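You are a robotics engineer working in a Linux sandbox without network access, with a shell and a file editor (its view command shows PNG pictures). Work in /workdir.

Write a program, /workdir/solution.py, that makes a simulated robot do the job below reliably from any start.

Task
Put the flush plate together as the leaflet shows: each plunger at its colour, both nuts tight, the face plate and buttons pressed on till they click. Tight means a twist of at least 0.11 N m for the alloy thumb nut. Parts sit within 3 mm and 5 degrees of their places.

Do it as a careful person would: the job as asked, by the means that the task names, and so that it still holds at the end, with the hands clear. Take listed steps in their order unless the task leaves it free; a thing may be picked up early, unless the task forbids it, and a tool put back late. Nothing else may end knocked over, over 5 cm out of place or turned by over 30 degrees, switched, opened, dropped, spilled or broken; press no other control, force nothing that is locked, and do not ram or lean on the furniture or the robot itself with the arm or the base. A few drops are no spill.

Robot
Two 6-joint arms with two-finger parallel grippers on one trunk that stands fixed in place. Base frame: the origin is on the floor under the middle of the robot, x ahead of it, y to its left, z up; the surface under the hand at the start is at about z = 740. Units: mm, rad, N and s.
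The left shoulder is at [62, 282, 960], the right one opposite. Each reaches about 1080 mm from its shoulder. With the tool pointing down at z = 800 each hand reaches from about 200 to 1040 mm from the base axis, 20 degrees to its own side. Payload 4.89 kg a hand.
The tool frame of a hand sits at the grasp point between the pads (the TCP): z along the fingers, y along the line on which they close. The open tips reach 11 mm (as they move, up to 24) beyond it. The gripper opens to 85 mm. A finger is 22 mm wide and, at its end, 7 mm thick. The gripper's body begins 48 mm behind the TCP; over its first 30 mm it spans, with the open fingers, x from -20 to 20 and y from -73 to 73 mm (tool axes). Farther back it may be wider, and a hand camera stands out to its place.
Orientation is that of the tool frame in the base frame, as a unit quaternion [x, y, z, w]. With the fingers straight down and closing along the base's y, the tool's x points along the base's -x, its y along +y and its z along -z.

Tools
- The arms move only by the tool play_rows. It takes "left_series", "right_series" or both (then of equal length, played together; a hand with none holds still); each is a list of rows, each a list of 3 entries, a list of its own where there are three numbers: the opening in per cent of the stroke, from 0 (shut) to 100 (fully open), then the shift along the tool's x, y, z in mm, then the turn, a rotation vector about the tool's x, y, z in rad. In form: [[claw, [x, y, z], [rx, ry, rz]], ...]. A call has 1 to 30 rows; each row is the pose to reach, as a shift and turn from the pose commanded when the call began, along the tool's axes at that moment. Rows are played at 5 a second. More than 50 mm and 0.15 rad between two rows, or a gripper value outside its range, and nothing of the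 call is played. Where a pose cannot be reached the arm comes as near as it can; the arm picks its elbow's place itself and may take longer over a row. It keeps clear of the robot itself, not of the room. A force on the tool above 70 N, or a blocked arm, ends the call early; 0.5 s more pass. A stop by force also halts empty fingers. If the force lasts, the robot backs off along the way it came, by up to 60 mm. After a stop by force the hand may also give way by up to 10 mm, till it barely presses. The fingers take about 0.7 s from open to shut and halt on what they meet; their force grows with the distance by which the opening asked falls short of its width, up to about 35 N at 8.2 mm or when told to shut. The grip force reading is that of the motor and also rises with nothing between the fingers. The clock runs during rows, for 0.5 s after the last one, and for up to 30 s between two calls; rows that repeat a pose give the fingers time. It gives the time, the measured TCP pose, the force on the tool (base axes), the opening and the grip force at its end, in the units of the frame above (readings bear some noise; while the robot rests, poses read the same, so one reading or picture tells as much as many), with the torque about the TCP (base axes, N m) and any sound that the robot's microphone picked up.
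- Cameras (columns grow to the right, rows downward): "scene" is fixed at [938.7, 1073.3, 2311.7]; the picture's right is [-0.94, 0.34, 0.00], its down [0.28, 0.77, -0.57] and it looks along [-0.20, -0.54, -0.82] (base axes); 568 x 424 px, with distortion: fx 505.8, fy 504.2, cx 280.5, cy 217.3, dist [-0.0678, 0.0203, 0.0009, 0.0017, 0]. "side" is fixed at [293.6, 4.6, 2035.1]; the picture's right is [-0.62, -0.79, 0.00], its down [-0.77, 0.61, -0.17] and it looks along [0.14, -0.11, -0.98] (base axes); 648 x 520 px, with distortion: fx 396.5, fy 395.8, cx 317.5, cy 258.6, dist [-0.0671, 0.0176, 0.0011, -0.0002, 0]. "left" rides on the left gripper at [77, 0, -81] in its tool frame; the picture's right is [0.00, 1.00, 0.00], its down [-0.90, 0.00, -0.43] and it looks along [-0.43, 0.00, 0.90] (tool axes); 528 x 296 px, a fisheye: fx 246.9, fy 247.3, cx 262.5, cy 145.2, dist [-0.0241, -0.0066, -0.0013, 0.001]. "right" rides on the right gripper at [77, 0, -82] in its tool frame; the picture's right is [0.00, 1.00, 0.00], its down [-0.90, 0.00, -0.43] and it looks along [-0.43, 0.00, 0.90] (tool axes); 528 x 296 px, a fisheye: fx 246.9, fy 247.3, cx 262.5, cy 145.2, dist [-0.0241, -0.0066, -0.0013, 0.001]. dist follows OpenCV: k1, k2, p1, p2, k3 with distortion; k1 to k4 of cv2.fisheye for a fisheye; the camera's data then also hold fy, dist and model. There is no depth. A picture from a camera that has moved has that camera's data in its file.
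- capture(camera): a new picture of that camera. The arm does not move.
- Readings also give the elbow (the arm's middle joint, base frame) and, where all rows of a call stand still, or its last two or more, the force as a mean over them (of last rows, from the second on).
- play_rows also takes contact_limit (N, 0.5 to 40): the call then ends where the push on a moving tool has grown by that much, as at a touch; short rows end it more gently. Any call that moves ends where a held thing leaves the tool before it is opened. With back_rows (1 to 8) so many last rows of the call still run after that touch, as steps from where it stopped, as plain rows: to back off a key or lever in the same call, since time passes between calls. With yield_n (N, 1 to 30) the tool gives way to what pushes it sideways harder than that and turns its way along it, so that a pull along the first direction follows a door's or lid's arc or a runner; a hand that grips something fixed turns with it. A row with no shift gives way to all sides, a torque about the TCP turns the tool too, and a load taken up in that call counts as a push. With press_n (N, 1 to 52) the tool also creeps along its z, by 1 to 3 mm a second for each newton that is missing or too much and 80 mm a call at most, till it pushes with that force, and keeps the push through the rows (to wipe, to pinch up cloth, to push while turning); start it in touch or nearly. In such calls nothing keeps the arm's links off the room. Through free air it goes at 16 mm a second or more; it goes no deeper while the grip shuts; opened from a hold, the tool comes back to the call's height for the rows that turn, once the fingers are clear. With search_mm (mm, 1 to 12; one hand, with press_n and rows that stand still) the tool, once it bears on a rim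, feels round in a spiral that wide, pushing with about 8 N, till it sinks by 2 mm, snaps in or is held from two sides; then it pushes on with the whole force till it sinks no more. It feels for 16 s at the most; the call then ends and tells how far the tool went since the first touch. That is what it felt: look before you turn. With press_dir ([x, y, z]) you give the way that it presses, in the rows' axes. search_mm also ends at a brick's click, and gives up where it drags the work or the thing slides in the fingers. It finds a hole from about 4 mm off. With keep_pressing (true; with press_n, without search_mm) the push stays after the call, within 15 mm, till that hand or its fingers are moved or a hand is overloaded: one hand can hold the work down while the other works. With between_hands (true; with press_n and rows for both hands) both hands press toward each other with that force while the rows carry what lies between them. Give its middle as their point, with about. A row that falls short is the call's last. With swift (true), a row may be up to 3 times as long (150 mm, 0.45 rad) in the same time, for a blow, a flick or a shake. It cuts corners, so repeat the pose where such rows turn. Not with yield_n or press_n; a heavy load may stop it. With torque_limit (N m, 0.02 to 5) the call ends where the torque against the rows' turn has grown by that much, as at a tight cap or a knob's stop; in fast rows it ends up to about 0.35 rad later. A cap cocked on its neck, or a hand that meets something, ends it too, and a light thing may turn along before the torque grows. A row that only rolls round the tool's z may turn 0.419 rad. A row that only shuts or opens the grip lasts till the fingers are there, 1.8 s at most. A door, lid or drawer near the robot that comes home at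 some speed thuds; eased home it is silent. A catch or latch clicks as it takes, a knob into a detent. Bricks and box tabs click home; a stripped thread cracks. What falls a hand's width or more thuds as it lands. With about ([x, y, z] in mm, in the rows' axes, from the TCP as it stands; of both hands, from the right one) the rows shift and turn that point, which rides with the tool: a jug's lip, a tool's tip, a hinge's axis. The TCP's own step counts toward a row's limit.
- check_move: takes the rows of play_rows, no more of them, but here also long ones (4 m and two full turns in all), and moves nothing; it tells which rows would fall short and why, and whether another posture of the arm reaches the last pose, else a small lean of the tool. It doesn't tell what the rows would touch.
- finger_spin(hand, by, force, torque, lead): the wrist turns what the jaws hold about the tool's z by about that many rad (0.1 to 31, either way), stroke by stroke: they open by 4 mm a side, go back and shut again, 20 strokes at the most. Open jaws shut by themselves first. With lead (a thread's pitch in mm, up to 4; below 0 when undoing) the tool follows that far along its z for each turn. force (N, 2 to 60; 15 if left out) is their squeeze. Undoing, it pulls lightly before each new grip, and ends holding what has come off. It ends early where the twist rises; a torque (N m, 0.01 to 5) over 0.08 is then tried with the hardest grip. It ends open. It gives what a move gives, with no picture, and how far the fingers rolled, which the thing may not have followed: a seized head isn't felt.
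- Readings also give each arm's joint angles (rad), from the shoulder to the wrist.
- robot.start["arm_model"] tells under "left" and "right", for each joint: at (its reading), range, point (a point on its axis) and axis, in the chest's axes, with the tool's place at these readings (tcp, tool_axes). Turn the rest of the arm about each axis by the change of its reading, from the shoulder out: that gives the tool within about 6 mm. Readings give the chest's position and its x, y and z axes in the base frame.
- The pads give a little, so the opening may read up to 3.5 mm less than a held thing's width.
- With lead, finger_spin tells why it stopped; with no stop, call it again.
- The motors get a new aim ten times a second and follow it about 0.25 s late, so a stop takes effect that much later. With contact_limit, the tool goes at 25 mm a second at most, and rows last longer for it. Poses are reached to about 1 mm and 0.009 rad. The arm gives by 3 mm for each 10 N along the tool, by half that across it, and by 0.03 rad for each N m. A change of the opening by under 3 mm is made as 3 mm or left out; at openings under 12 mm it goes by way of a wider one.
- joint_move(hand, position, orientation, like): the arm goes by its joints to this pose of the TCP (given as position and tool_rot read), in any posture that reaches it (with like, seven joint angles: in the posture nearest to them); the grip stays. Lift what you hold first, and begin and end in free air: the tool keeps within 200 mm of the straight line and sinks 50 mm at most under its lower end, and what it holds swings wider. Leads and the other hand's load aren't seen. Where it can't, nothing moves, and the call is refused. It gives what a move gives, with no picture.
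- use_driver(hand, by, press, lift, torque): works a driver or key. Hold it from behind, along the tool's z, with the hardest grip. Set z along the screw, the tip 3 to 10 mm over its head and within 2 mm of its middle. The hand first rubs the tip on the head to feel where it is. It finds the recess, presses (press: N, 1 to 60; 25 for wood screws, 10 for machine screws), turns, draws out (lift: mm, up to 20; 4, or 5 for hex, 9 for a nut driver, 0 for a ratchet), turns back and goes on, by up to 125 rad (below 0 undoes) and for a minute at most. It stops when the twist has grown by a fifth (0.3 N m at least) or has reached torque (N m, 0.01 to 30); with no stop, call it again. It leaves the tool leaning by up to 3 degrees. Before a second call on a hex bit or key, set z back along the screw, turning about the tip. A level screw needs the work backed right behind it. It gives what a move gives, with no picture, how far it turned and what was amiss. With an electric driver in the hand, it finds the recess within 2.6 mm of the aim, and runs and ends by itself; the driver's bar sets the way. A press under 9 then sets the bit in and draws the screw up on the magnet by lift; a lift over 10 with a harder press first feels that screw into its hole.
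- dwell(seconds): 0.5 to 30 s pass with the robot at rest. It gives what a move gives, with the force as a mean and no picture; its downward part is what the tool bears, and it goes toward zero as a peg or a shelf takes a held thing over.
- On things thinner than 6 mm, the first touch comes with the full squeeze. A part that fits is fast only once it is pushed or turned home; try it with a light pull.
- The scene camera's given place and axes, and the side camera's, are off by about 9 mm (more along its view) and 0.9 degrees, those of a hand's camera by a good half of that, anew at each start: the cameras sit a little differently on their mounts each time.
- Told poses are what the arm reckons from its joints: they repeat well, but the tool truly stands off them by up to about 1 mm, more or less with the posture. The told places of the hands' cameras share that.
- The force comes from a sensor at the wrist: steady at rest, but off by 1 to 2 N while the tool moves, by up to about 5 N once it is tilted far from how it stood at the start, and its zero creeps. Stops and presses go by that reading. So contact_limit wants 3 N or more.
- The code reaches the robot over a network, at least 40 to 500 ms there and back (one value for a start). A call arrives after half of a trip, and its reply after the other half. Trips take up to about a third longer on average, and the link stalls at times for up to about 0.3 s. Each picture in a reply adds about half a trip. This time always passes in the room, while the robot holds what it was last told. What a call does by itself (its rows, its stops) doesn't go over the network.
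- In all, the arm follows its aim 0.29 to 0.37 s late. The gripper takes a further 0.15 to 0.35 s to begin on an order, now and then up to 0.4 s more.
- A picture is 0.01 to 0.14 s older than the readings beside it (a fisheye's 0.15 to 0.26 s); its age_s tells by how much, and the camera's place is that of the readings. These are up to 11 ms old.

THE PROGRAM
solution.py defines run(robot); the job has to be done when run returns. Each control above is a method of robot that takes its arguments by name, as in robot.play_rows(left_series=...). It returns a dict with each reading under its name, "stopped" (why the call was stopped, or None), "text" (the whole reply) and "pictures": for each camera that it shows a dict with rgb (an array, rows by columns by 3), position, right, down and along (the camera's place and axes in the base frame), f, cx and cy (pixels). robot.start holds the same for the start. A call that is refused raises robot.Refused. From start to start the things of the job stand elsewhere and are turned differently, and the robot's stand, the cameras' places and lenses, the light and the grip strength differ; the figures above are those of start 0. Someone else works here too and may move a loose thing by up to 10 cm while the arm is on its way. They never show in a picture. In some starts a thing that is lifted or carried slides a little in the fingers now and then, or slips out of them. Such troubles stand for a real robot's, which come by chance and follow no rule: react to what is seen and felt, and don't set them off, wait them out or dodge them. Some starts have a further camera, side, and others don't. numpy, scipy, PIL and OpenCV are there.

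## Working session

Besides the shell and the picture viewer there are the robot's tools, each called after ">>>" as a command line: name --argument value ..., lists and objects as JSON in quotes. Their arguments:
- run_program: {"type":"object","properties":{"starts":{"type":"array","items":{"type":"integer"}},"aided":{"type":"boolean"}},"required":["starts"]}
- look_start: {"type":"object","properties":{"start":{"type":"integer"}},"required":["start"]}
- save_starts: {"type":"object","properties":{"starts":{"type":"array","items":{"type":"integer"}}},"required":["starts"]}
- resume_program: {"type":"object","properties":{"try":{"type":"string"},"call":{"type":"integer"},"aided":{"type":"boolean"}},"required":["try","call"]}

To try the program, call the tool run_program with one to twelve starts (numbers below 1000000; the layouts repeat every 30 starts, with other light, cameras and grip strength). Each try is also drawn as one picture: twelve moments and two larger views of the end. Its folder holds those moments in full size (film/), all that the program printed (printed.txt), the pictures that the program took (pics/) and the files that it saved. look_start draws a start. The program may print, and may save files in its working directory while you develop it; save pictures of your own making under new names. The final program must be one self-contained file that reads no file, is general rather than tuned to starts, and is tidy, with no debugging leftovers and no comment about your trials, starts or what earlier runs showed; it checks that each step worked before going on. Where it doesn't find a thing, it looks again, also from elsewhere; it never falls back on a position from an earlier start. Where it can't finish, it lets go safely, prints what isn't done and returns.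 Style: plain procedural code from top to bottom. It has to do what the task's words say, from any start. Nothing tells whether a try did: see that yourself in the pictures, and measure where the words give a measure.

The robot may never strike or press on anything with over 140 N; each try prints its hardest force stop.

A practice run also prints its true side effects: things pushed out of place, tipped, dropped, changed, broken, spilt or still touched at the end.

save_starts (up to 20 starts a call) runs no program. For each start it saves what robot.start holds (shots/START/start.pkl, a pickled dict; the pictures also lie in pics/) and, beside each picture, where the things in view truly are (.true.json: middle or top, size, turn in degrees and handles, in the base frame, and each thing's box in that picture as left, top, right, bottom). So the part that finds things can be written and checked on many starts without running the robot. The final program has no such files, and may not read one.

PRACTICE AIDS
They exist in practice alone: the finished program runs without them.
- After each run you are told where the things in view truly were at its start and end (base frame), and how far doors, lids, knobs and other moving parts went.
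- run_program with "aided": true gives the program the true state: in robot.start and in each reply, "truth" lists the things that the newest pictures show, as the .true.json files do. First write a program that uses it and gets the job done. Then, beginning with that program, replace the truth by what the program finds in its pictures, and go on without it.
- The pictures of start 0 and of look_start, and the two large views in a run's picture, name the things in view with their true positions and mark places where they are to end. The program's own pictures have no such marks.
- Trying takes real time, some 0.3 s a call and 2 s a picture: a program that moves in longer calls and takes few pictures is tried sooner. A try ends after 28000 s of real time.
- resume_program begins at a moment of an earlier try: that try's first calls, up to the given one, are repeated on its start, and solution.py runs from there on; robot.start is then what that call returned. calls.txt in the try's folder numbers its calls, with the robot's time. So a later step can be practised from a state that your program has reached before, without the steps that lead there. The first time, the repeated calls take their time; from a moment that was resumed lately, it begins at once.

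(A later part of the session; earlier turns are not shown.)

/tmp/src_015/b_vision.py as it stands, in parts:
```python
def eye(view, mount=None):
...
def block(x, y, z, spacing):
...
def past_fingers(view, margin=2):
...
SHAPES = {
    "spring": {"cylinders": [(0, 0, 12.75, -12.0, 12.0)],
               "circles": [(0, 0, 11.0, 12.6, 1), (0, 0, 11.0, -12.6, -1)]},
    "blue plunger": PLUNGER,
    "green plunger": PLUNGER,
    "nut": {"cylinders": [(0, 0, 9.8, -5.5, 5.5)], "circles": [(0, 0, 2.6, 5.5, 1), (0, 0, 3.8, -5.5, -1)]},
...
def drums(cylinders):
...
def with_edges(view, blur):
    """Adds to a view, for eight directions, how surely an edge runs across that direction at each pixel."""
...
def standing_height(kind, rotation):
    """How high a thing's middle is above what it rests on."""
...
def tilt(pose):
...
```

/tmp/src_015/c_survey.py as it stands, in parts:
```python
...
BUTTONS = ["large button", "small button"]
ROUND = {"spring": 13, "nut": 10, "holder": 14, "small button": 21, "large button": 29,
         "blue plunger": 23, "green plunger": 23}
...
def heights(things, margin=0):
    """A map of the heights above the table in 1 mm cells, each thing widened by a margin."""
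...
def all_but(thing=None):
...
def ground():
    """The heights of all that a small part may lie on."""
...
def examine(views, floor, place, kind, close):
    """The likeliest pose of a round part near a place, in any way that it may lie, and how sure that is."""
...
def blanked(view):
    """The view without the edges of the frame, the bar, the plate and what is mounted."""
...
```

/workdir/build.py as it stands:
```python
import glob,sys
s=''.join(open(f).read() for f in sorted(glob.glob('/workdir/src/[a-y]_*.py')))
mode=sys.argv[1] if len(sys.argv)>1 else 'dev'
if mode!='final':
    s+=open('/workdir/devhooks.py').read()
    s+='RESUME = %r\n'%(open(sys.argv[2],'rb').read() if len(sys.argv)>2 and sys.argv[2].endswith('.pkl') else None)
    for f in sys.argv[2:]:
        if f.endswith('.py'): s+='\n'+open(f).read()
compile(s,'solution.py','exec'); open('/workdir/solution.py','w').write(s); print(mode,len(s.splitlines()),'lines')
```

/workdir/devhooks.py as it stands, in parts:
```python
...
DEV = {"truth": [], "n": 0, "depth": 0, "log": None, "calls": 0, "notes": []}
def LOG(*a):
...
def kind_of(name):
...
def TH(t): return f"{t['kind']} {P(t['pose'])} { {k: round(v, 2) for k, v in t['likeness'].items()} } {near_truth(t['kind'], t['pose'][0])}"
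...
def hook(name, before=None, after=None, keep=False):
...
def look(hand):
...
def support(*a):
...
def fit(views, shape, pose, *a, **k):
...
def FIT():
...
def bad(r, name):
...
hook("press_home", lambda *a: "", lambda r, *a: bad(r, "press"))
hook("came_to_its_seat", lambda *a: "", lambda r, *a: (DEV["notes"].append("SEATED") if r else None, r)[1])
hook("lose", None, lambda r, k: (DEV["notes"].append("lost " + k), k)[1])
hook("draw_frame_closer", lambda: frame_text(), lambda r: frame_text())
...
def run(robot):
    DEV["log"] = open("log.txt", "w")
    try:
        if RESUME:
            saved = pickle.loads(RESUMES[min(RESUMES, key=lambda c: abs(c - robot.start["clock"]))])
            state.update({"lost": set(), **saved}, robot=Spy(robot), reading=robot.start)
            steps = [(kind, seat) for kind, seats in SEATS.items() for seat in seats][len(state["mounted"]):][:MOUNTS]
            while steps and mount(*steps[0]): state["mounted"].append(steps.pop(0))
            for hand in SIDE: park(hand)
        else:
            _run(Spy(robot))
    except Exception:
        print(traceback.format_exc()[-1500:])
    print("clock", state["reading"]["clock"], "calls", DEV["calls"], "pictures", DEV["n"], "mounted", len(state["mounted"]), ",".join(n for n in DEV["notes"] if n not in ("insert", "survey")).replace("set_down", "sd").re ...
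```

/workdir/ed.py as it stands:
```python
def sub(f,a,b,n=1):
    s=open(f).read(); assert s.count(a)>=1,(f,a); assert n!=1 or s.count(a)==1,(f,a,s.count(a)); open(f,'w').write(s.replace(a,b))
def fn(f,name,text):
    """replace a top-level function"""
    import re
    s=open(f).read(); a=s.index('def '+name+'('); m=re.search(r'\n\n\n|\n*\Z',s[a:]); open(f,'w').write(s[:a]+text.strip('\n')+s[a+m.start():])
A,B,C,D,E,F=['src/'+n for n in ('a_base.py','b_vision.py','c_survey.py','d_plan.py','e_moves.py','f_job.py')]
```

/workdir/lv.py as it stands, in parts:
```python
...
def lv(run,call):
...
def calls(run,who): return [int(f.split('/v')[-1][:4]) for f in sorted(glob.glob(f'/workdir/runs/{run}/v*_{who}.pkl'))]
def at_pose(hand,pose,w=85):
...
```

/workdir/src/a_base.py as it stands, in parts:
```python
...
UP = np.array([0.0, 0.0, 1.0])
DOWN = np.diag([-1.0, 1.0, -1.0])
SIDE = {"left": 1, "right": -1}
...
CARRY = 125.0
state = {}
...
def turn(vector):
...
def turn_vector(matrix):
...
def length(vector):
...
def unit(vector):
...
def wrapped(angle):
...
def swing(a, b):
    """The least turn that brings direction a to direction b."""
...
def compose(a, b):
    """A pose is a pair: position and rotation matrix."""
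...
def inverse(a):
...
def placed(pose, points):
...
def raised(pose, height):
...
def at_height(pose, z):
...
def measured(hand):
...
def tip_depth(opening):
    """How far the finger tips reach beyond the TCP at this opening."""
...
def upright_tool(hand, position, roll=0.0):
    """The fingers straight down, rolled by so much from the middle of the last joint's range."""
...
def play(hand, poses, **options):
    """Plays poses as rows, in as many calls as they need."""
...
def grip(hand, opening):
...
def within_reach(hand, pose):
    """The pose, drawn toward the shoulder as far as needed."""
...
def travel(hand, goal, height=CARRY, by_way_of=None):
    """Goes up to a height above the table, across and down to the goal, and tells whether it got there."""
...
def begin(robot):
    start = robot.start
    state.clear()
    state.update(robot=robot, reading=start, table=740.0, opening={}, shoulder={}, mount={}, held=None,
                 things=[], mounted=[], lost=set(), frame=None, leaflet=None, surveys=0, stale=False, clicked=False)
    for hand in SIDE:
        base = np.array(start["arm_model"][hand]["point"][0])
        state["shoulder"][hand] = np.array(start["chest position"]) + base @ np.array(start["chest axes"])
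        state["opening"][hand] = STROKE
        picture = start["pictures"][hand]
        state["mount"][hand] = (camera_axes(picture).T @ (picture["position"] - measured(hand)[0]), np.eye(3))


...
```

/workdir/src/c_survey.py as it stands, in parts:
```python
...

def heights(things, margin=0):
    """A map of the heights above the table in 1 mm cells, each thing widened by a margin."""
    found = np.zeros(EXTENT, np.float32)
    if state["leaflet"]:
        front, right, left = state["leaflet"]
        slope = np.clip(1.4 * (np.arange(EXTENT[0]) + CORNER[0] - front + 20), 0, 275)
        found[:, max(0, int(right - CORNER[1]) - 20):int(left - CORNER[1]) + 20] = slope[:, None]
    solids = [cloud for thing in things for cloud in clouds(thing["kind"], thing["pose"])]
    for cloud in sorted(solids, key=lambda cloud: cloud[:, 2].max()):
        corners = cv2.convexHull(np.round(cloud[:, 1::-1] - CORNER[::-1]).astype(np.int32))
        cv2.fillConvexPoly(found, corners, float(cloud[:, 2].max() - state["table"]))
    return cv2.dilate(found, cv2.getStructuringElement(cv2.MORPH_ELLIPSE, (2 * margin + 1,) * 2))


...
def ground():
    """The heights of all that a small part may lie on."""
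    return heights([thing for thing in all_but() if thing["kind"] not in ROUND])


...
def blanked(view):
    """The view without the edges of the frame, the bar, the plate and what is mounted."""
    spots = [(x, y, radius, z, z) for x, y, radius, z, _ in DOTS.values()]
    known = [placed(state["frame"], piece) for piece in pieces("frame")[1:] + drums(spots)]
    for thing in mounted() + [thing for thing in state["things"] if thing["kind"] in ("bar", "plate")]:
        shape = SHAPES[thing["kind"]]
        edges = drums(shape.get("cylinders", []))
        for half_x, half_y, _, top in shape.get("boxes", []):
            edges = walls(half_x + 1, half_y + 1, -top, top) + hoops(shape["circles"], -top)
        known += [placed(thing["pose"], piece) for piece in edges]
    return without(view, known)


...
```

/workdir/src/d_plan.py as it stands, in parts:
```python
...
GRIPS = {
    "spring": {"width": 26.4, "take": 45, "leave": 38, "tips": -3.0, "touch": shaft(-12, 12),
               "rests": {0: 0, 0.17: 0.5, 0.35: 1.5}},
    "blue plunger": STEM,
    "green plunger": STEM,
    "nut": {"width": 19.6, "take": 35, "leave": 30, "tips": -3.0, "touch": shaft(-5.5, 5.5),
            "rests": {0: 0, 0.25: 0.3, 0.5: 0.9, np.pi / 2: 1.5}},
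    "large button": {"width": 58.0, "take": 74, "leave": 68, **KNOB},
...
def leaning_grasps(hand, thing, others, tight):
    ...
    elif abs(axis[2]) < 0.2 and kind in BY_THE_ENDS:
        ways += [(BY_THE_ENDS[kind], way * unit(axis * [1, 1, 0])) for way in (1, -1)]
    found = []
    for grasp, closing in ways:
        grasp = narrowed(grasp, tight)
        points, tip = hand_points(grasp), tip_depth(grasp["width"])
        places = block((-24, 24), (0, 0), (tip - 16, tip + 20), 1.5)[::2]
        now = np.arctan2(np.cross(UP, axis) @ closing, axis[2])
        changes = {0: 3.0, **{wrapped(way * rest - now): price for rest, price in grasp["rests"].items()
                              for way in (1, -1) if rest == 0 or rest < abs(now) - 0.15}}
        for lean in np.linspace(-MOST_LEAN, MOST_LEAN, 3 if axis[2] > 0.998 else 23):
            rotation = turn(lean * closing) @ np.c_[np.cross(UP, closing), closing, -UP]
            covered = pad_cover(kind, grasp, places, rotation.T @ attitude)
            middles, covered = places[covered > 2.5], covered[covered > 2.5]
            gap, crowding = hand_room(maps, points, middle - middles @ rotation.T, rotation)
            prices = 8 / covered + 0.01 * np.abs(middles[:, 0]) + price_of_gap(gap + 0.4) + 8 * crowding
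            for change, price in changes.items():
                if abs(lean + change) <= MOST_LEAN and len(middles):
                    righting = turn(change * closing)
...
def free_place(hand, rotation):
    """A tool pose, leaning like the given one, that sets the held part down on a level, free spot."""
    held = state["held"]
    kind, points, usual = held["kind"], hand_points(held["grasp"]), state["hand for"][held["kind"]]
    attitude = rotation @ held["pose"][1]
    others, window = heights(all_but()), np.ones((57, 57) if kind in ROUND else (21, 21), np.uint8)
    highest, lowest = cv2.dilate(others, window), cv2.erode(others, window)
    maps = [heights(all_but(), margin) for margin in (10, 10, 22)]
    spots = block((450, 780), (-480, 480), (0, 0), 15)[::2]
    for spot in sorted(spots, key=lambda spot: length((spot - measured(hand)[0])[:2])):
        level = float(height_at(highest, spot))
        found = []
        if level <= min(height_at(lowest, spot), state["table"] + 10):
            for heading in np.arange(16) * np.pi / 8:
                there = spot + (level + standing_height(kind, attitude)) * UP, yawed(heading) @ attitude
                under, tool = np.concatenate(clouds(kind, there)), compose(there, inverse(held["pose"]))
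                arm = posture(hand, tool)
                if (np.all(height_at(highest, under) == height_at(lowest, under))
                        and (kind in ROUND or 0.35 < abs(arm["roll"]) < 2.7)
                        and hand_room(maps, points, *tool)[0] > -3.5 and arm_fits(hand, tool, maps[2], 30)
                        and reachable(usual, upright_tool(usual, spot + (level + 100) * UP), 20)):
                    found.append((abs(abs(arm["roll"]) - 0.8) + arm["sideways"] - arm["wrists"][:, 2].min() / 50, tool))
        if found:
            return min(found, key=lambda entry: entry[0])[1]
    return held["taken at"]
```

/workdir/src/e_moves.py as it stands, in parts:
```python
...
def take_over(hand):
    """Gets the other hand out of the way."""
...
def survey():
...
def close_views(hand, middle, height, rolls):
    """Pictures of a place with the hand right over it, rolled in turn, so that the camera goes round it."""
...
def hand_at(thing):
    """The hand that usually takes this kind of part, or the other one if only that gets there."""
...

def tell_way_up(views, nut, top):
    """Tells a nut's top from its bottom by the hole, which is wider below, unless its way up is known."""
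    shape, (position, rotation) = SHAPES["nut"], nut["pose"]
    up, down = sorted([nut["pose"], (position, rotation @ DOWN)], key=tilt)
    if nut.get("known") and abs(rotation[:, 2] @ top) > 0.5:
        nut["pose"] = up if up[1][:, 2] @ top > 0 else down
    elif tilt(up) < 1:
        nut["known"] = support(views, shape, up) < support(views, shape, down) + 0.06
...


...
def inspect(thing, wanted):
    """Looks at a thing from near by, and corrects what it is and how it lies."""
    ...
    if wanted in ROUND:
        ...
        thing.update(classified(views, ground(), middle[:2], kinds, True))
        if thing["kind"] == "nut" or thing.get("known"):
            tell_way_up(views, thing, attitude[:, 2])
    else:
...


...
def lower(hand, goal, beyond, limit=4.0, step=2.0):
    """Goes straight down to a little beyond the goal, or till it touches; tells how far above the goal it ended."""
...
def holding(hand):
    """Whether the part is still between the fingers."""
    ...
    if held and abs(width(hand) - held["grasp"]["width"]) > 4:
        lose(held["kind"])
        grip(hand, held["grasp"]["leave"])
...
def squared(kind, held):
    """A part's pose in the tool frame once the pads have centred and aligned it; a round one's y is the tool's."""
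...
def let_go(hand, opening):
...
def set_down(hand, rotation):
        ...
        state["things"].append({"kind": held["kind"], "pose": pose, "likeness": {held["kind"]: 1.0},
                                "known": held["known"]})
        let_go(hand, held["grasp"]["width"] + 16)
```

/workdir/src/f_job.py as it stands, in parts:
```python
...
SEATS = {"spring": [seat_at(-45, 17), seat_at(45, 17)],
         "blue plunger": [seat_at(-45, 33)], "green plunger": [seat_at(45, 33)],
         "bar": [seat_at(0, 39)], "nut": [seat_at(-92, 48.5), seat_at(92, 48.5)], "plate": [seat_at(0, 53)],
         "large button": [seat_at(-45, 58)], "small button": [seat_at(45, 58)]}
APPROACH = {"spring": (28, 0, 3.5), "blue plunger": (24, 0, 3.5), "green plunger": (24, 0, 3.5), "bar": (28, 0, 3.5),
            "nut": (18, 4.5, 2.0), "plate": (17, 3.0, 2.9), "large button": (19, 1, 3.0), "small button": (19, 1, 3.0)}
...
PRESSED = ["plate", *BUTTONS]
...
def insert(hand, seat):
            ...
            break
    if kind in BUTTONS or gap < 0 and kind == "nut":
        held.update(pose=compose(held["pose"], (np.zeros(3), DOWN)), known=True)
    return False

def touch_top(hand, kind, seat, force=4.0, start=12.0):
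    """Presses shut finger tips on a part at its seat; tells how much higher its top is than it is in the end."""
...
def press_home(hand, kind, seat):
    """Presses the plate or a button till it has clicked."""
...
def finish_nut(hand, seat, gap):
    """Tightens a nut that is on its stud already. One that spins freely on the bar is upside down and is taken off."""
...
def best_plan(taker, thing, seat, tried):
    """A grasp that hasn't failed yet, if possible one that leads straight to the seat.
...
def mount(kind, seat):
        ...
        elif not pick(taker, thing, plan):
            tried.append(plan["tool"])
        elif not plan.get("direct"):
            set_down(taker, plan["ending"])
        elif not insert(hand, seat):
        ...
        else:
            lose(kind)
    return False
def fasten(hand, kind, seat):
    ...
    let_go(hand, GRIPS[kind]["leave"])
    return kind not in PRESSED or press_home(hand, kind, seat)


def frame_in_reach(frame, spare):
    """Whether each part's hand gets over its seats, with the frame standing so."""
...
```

```bash
cd /workdir; cp -r src /tmp/src_017; cat > p1.py <<'EOF'
from ed import *
sub(C,'def heights(things, margin=0):','def heights(things, margin=0, with_leaflet=True):')
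sub(C,'    if state["leaflet"]:\n        front','    if state["leaflet"] and with_leaflet:\n        front')
sub(C,'return heights([thing for thing in all_but() if thing["kind"] not in ROUND])','return heights([thing for thing in all_but() if thing["kind"] not in ROUND], with_leaflet=False)')
sub(C,'''        edges = drums(shape.get("cylinders", []))
''','''        edges = [] if thing["kind"] in BUTTONS else drums(shape.get("cylinders", []))
''')
sub(D,'"rests": {0: 0, 0.25: 0.3, 0.5: 0.9, np.pi / 2: 1.5}}','"rests": {0: 0, 0.25: 0.3, 0.5: 0.9, 1.7: 1.0, 1.85: 1.5}}')
sub(D,'''        changes = {0: 3.0, **{wrapped(way * rest - now): price for rest, price in grasp["rests"].items()
                              for way in (1, -1) if rest == 0 or rest < abs(now) - 0.15}}
''','''        changes = {wrapped(way * rest - now): price for rest, price in grasp["rests"].items()
                   for way in (1, -1) if rest == 0 or rest < abs(now) - 0.15}
        changes.setdefault(0, 12.0 if thing.get("moved") else 3.0)
''')
sub(D,'sorted(spots, key=lambda spot: length((spot - measured(hand)[0])[:2]))','sorted(spots, key=lambda spot: abs(length((spot - measured(hand)[0])[:2]) - 40))')
fn(E,'tell_way_up','''
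def like_underside(views, kind, pose):
    """Above 0 if the face that a pose has below shows the wide hole of an underside, below 0 if it doesn't."""
    wide, other, bias = (3.8, 2.4, 0.25) if kind == "nut" else (8.8, 14.0, -0.25)
    z = SHAPES[kind]["cylinders"][0][3]
    views = [view for view in views if unit(placed(inverse(pose), eye(view)[0]) - z * UP)[2] < -0.26]
    if not views:
        return 0.0
    wide, other = (support(views, {"circles": [(0, 0, radius, z, -1)]}, pose) for radius in (wide, other))
    return wide - other + bias


def tell_way_up(views, thing, top):
    """Tells the top of a nut or a button from its underside. On its edge it keeps the way up that was known."""
    position, rotation = thing["pose"]
    ways, on_edge = [thing["pose"], (position, rotation @ DOWN)], abs(rotation[2, 2]) < 0.5
    if on_edge and thing.get("known") and abs(rotation[:, 2] @ top) > 0.5:
        thing["pose"] = max(ways, key=lambda pose: pose[1][:, 2] @ top)
    else:
        thing.update(pose=max(ways, key=lambda pose: like_underside(views, thing["kind"], pose)), known=not on_edge)
''')
sub(E,'if thing["kind"] == "nut" or thing.get("known"):','if thing["kind"] in ("nut", *BUTTONS):')
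fn(E,'locate','''
def search_near(kind, point):
    """Searches round a place from near by, and lists what looks most like a round part of this kind."""
    views = close_views(hand_at({"kind": kind, "pose": (point, DOWN)}), point, 110, [-1.9, 0, 1.9])
    views, floor = [with_edges(blanked(past_fingers(view)), 1.0) for view in views], ground()
    places = point[:2] + block((-48, 48), (-48, 48), (0, 0), 16.1)[::2, :2]
    sure, pose = max((examine(views, floor, place, kind, False) for place in places), key=lambda entry: entry[0])
    state["things"].append({"kind": kind, "pose": pose, "likeness": {kind: sure}})


def locate(kind):
    """A loose part of this kind, seen from near by; as long as there is none, it is searched for anew."""
    def promise(thing):
        return 3 * thing["likeness"][kind] - 2 * max(thing["likeness"].values())

    for search in range(6):
        misses = 0
        for thing in sorted((thing for thing in state["things"] if kind in thing["likeness"]), key=promise)[::-1][:6]:
            inspect(thing, kind)
            if max(thing["likeness"].values()) < 0.35:
                state["things"] = [other for other in state["things"] if other is not thing]
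                misses += 1
            elif thing["kind"] == kind:
                return thing
            if misses > search:
                break
        if search % 3 == 0 and kind in ROUND and kind in state["lost"]:
            search_near(kind, state["lost"][kind])
        else:
            survey()
    return None
''')
fn(E,'lose','''
def lose(hand, kind):
    state["lost"][kind] = measured(hand)[0]
    state.update(held=None, stale=True)
''')
sub(E,'lose(held["kind"])','lose(hand, held["kind"])')
sub(F,'            lose(kind)','            lose(hand, kind)')
sub(A,'lost=set()','lost={}')
sub(E,'"known": held["known"]})','"known": held["known"], "moved": True})')
sub(F,'''    if kind in BUTTONS or gap < 0 and kind == "nut":
        held.update(pose=compose(held["pose"], (np.zeros(3), DOWN)), known=True)
''','')
fn(F,'came_to_its_seat','''
def seen_on_seat(views, kind, seat):
    views = [past_fingers(view) for view in views]
    pose = fit(views, SHAPES[kind], compose(state["frame"], seat), [1, 1, 1, 0.02, 0.02, 0.01])
    return support(views, SHAPES[kind], pose) > 0.4


def came_to_its_seat(hand, kind, seat):
    """Feels and looks whether a part that was lost lies on its seat, and if so makes it fast where that is needed."""
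    take_over(hand)
    _, rest, leeway = APPROACH[kind]
    for along in (-70, 70) if kind == "bar" else (0,):
        gap = touch_top(hand, kind, (seat[0] + [along, 0, 0], seat[1]), start=45)
        if not -2.5 < gap < rest + leeway:
            return False
    if kind == "nut":
        return finish_nut(hand, seat, gap)
    if kind in PRESSED:
        return press_home(hand, kind, seat)
    return seen_on_seat(close_views(hand, placed(state["frame"], seat[0]), 100, [-1.5, 0, 1.5]), kind, seat)
''')
sub(F,'''    return kind not in PRESSED or press_home(hand, kind, seat)


def frame_in''','''    return press_home(hand, kind, seat) if kind in PRESSED else seen_on_seat([look(hand)], kind, seat)


def frame_in''')
sub(F,'''            tried.append(plan["tool"])
        elif not plan.get''','''            tried.append(plan["tool"])
            state["stale"] |= length(thing["pose"][0] - state["frame"][0]) < 130
        elif not plan.get''')
sub('devhooks.py','hook("lose", None, lambda r, k: (DEV["notes"].append("lost " + k), k)[1])','''hook("lose", None, lambda r, h, k: (DEV["notes"].append("lost " + k), k)[1])
hook("seen_on_seat", None, lambda r, v, k, s: f"{bad(r, 'NOT SEEN ' + k)} {k} {FIT()}")
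hook("search_near", lambda k, p: DEV["notes"].append("SEARCH"), lambda r, *a: TH(state["things"][-1]))
hook("like_underside", None, lambda r, *a: f"{r:.2f}")''')
sub('devhooks.py','"lost": set()','"lost": {}')
EOF
python3 p1.py; cat > t28.py <<'EOF'
from lv import *
v,T=lv('015_start171',calls('015_start171','close_views')[-1])
state['lost']={}
for kind,hand,z in (('nut','left',745.5),('large button','right',749.5),('small button','right',749.5)):
  for p in ([650,200],[560,437],[800,300],[480,120],[700,-185]):
    p=[p[0],p[1]*SIDE[hand],z]
    state['hand for']={k:hand for k in SEATS}
    thing={'kind':kind,'pose':(np.array(p,float),DOWN),'likeness':{kind:1},'moved':True}; state['things']=[thing]
    for k in range(4):
        at_pose(hand,upright_tool(hand,thing['pose'][0]+[0,0,50]))
        plan=best_plan(hand,thing,SEATS[kind][0],[])
        if not plan: print('none');break
        if plan.get('direct') is not None: print('direct');break
        state['held']={'kind':kind,'grasp':plan['grasp'],'pose':squared(kind,compose(inverse(plan['tool']),thing['pose'])),'taken at':None}
        state['things']=[]
        tool=free_place(hand,plan['ending']); pose=compose(tool,state['held']['pose'])
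        print(kind,thing['pose'][0],round(plan['price'],2),'w',plan['grasp']['width'],'lean',round(tilt((0,-plan['tool'][1])),2),round(tilt((0,-tool[1])),2),'in hand',state['held']['pose'][0],'->',pose[0],round(tilt(pose),2))
        if tilt(pose)<0.6: R=np.eye(3)
        elif tilt(pose)>2.5: R=DOWN
        else: R=swing(UP,unit(pose[1][:,2]*[1,1,0]))
        thing['pose']=at_height((pose[0],R),740+standing_height(kind,R)); state['things']=[thing]
EOF
python3 t28.py
```

```text
none
nut [560.  437.  745.5] 4.38 w 19.6 lean 0.97 0.32 in hand [-9.45  0.   22.42] -> [521.74 450.46 750.9 ] 1.85
nut [521.74 450.46 749.78] 3.1 w 19.6 lean 0.97 0.1 in hand [-6.55  0.   19.54] -> [550.43 420.92 749.51] 0.5
direct
nut [800.  300.  745.5] 4.38 w 19.6 lean 0.97 0.32 in hand [-9.45  0.   22.42] -> [765.65 317.54 750.9 ] 1.85
nut [765.65 317.54 749.79] 3.1 w 19.6 lean 0.97 0.1 in hand [-5.09 -0.   19.54] -> [736.96 288.   749.51] 0.5
direct
nut [480.  120.  745.5] 4.38 w 19.6 lean 0.97 0.32 in hand [-9.45 -0.   22.42] -> [493.04  81.23 750.9 ] 1.85
nut [493.04  81.23 749.8 ] 3.1 w 19.6 lean 0.97 0.1 in hand [-5.09  0.   19.54] -> [464.35  51.69 749.51] 0.5
direct
nut [ 700.  -185.   745.5] 4.39 w 19.6 lean 0.97 0.32 in hand [-9.45  0.   22.42] -> [ 665.22 -169.85  750.9 ] 1.85
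nut [ 665.22 -169.85  749.79] 3.11 w 19.6 lean 0.18 0.89 in hand [-6.55 -0.   19.54] -> [ 636.52 -199.38  749.51] 0.5
direct
large button [ 650.  -200.   749.5] 3.43 w 58.0 lean 0.79 0.78 in hand [-6.55  0.   14.6 ] -> [ 622.17 -228.92  768.65] 1.57
large button [ 622.17 -228.92  768.7 ] 1.94 w 58.0 lean 0.71 0.67 in hand [-2.18  0.   11.72] -> [ 593.48 -258.46  755.  ] 0.2
direct
large button [ 560.  -437.   749.5] 3.43 w 58.0 lean 0.79 0.78 in hand [-6.55  0.   14.6 ] -> [ 521.74 -450.46  768.65] 1.57
large button [ 521.74 -450.46  768.65] 1.94 w 58.0 lean 0.71 0.67 in hand [-2.18 -0.   11.72] -> [ 550.43 -480.    755.  ] 0.2
direct
large button [ 800.  -300.   749.5] 3.43 w 58.0 lean 0.79 0.78 in hand [-6.55 -0.   14.6 ] -> [ 765.65 -317.54  768.65] 1.57
large button [ 765.65 -317.54  768.69] 1.94 w 58.0 lean 0.71 0.67 in hand [-2.18  0.   11.72] -> [ 736.96 -347.08  755.  ] 0.2
direct
large button [ 480.  -120.   749.5] 3.43 w 58.0 lean 0.79 0.78 in hand [-6.55  0.   14.6 ] -> [493.04 -81.23 768.65] 1.57
large button [493.04 -81.23 768.65] 1.94 w 58.0 lean 0.71 0.67 in hand [-2.18  0.   11.72] -> [ 464.35 -110.77  755.  ] 0.2
direct
none
small button [ 650.  -200.   749.5] 3.43 w 41.6 lean 0.79 0.78 in hand [ 6.55  0.   17.44] -> [ 622.17 -228.92  760.67] 1.57
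small button [ 622.17 -228.92  760.7 ] 2.03 w 41.6 lean 0.79 0.78 in hand [ 6.55  0.   17.44] -> [ 593.48 -258.46  749.5 ] 0.0
direct
small button [ 560.  -437.   749.5] 3.43 w 41.6 lean 0.79 0.78 in hand [ 6.55  0.   17.44] -> [ 521.74 -450.46  760.67] 1.57
small button [ 521.74 -450.46  760.69] 2.03 w 41.6 lean 0.79 0.78 in hand [-6.55  0.   17.44] -> [ 550.43 -480.    749.5 ] 0.0
direct
small button [ 800.  -300.   749.5] 3.43 w 41.6 lean 0.79 0.78 in hand [ 6.55  0.   17.44] -> [ 765.65 -317.54  760.67] 1.57
small button [ 765.65 -317.54  760.7 ] 2.03 w 41.6 lean 0.79 0.78 in hand [ 6.55  0.   17.44] -> [ 736.96 -347.08  749.5 ] 0.0
direct
small button [ 480.  -120.   749.5] 3.43 w 41.6 lean 0.79 0.78 in hand [ 6.55  0.   17.44] -> [493.04 -81.23 760.67] 1.57
small button [493.04 -81.23 760.67] 2.03 w 41.6 lean 0.79 0.78 in hand [ 6.55  0.   17.44] -> [ 464.35 -110.77  749.5 ] 0.0
direct
none
```

```bash
cd /workdir; cat > inject.py <<'EOF'
_carry = carry
CH = {}
ATTEMPTS = 14
def chance(): return CH.setdefault("rng", np.random.default_rng(int(abs(state["frame"][0][0] * 1000)) % 100000))
def carry(hand, goal):
    rng = chance()
    kind = state["held"]["kind"]
    odds = {"bar": 0.4, "nut": 0.3, "plate": 0.4}.get(kind, 0.5 if kind in BUTTONS else 0.25)
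    if sys._getframe(1).f_code.co_name == "insert" and CH.get("n", 0) < 3 + (kind in PRESSED) and kind not in CH and rng.random() < odds:
        CH["n"] = CH.get("n", 0) + 1; CH[kind] = 1
        mode = rng.random()
        if mode < 0.25: there = raised(goal, 4), 
        else:
            back = (measured(hand)[0] - goal[0]) * [1, 1, 0]
            r = min(length(back), 5 + (200 if kind == "plate" else 110) * rng.random() ** 1.3)
            there = within_reach(hand, at_height((goal[0] + r * unit(back), goal[1]), state["table"] + CARRY)),
        there = there[0][0], turn(rng.normal(0, 0.04 if kind not in ROUND else 0.15, 3)) @ there[0][1]
        _carry(hand, there)
        if state["held"]:
            w = state["held"]["grasp"]["width"]; grip(hand, w + 7); grip(hand, 0)
            T = state["robot"].capture(camera=hand)
            LOG("INJECTED DROP", kind, "offset", np.round(there[0] - goal[0]), [(t["centre"], t["tilt"], np.round(placed(inverse(state["frame"]), t["centre"]))) for t in DEV["truth"] if kind_of(t["name"]) == kind])
            DEV["notes"].append("DROP")
        return holding(hand) and False
    return _carry(hand, goal)
_locate = locate
def locate(kind):
    thing = _locate(kind)
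    if thing and kind in BUTTONS + ["nut"] and "flip" + kind not in CH and tilt(thing["pose"]) < 0.01:
        CH["flip" + kind] = 1
        if chance().random() < (0.6 if kind == "nut" else 0.12):
            thing.update(pose=compose(thing["pose"], (np.zeros(3), DOWN)), known=True); LOG("INJECTED FLIP"); DEV["notes"].append("FLIP")
    return thing
_tighten = tighten
def tighten(hand, seat):
    r = _tighten(hand, seat)
    if r and "torque" not in CH and chance().random() < 0.3:
        CH["torque"] = 1
        g = GRIPS["nut"]; middle = placed(state["frame"], seat[0])
        tool = upright_tool(hand, middle + (g["tips"] + tip_depth(g["width"])) * UP, 0)
        state["opening"][hand] = 35; travel(hand, raised(tool, 25), 100); lower(hand, tool, 0); grip(hand, 0)
        def yaws():
            state["robot"].capture(camera=hand)
            return [(t["name"][:8], t["yaw"]) for t in DEV["truth"] if kind_of(t["name"]) == "frame" or kind_of(t["name"]) == "nut" and length(t["centre"] - middle) < 8]
        zero = state["reading"][hand + "_wrist_torque"][2]; LOG("TORQUE start", zero, yaws()); base = measured(hand)
        for k in range(1, 14):
            play(hand, [(base[0], base[1] @ turn([0, 0, 0.015 * k]))] * 3)
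            t = state["reading"][hand + "_wrist_torque"][2] - zero
            LOG("TORQUE", round(np.degrees(turn_vector(base[1].T @ measured(hand)[1])[2]), 1), round(t, 3), yaws() if abs(t) > 0.07 else "")
            if abs(t) > 0.15: break
        let_go(hand, 35)
    return r
EOF
python3 build.py dev inject.py
```

```text
dev 1828 lines
```

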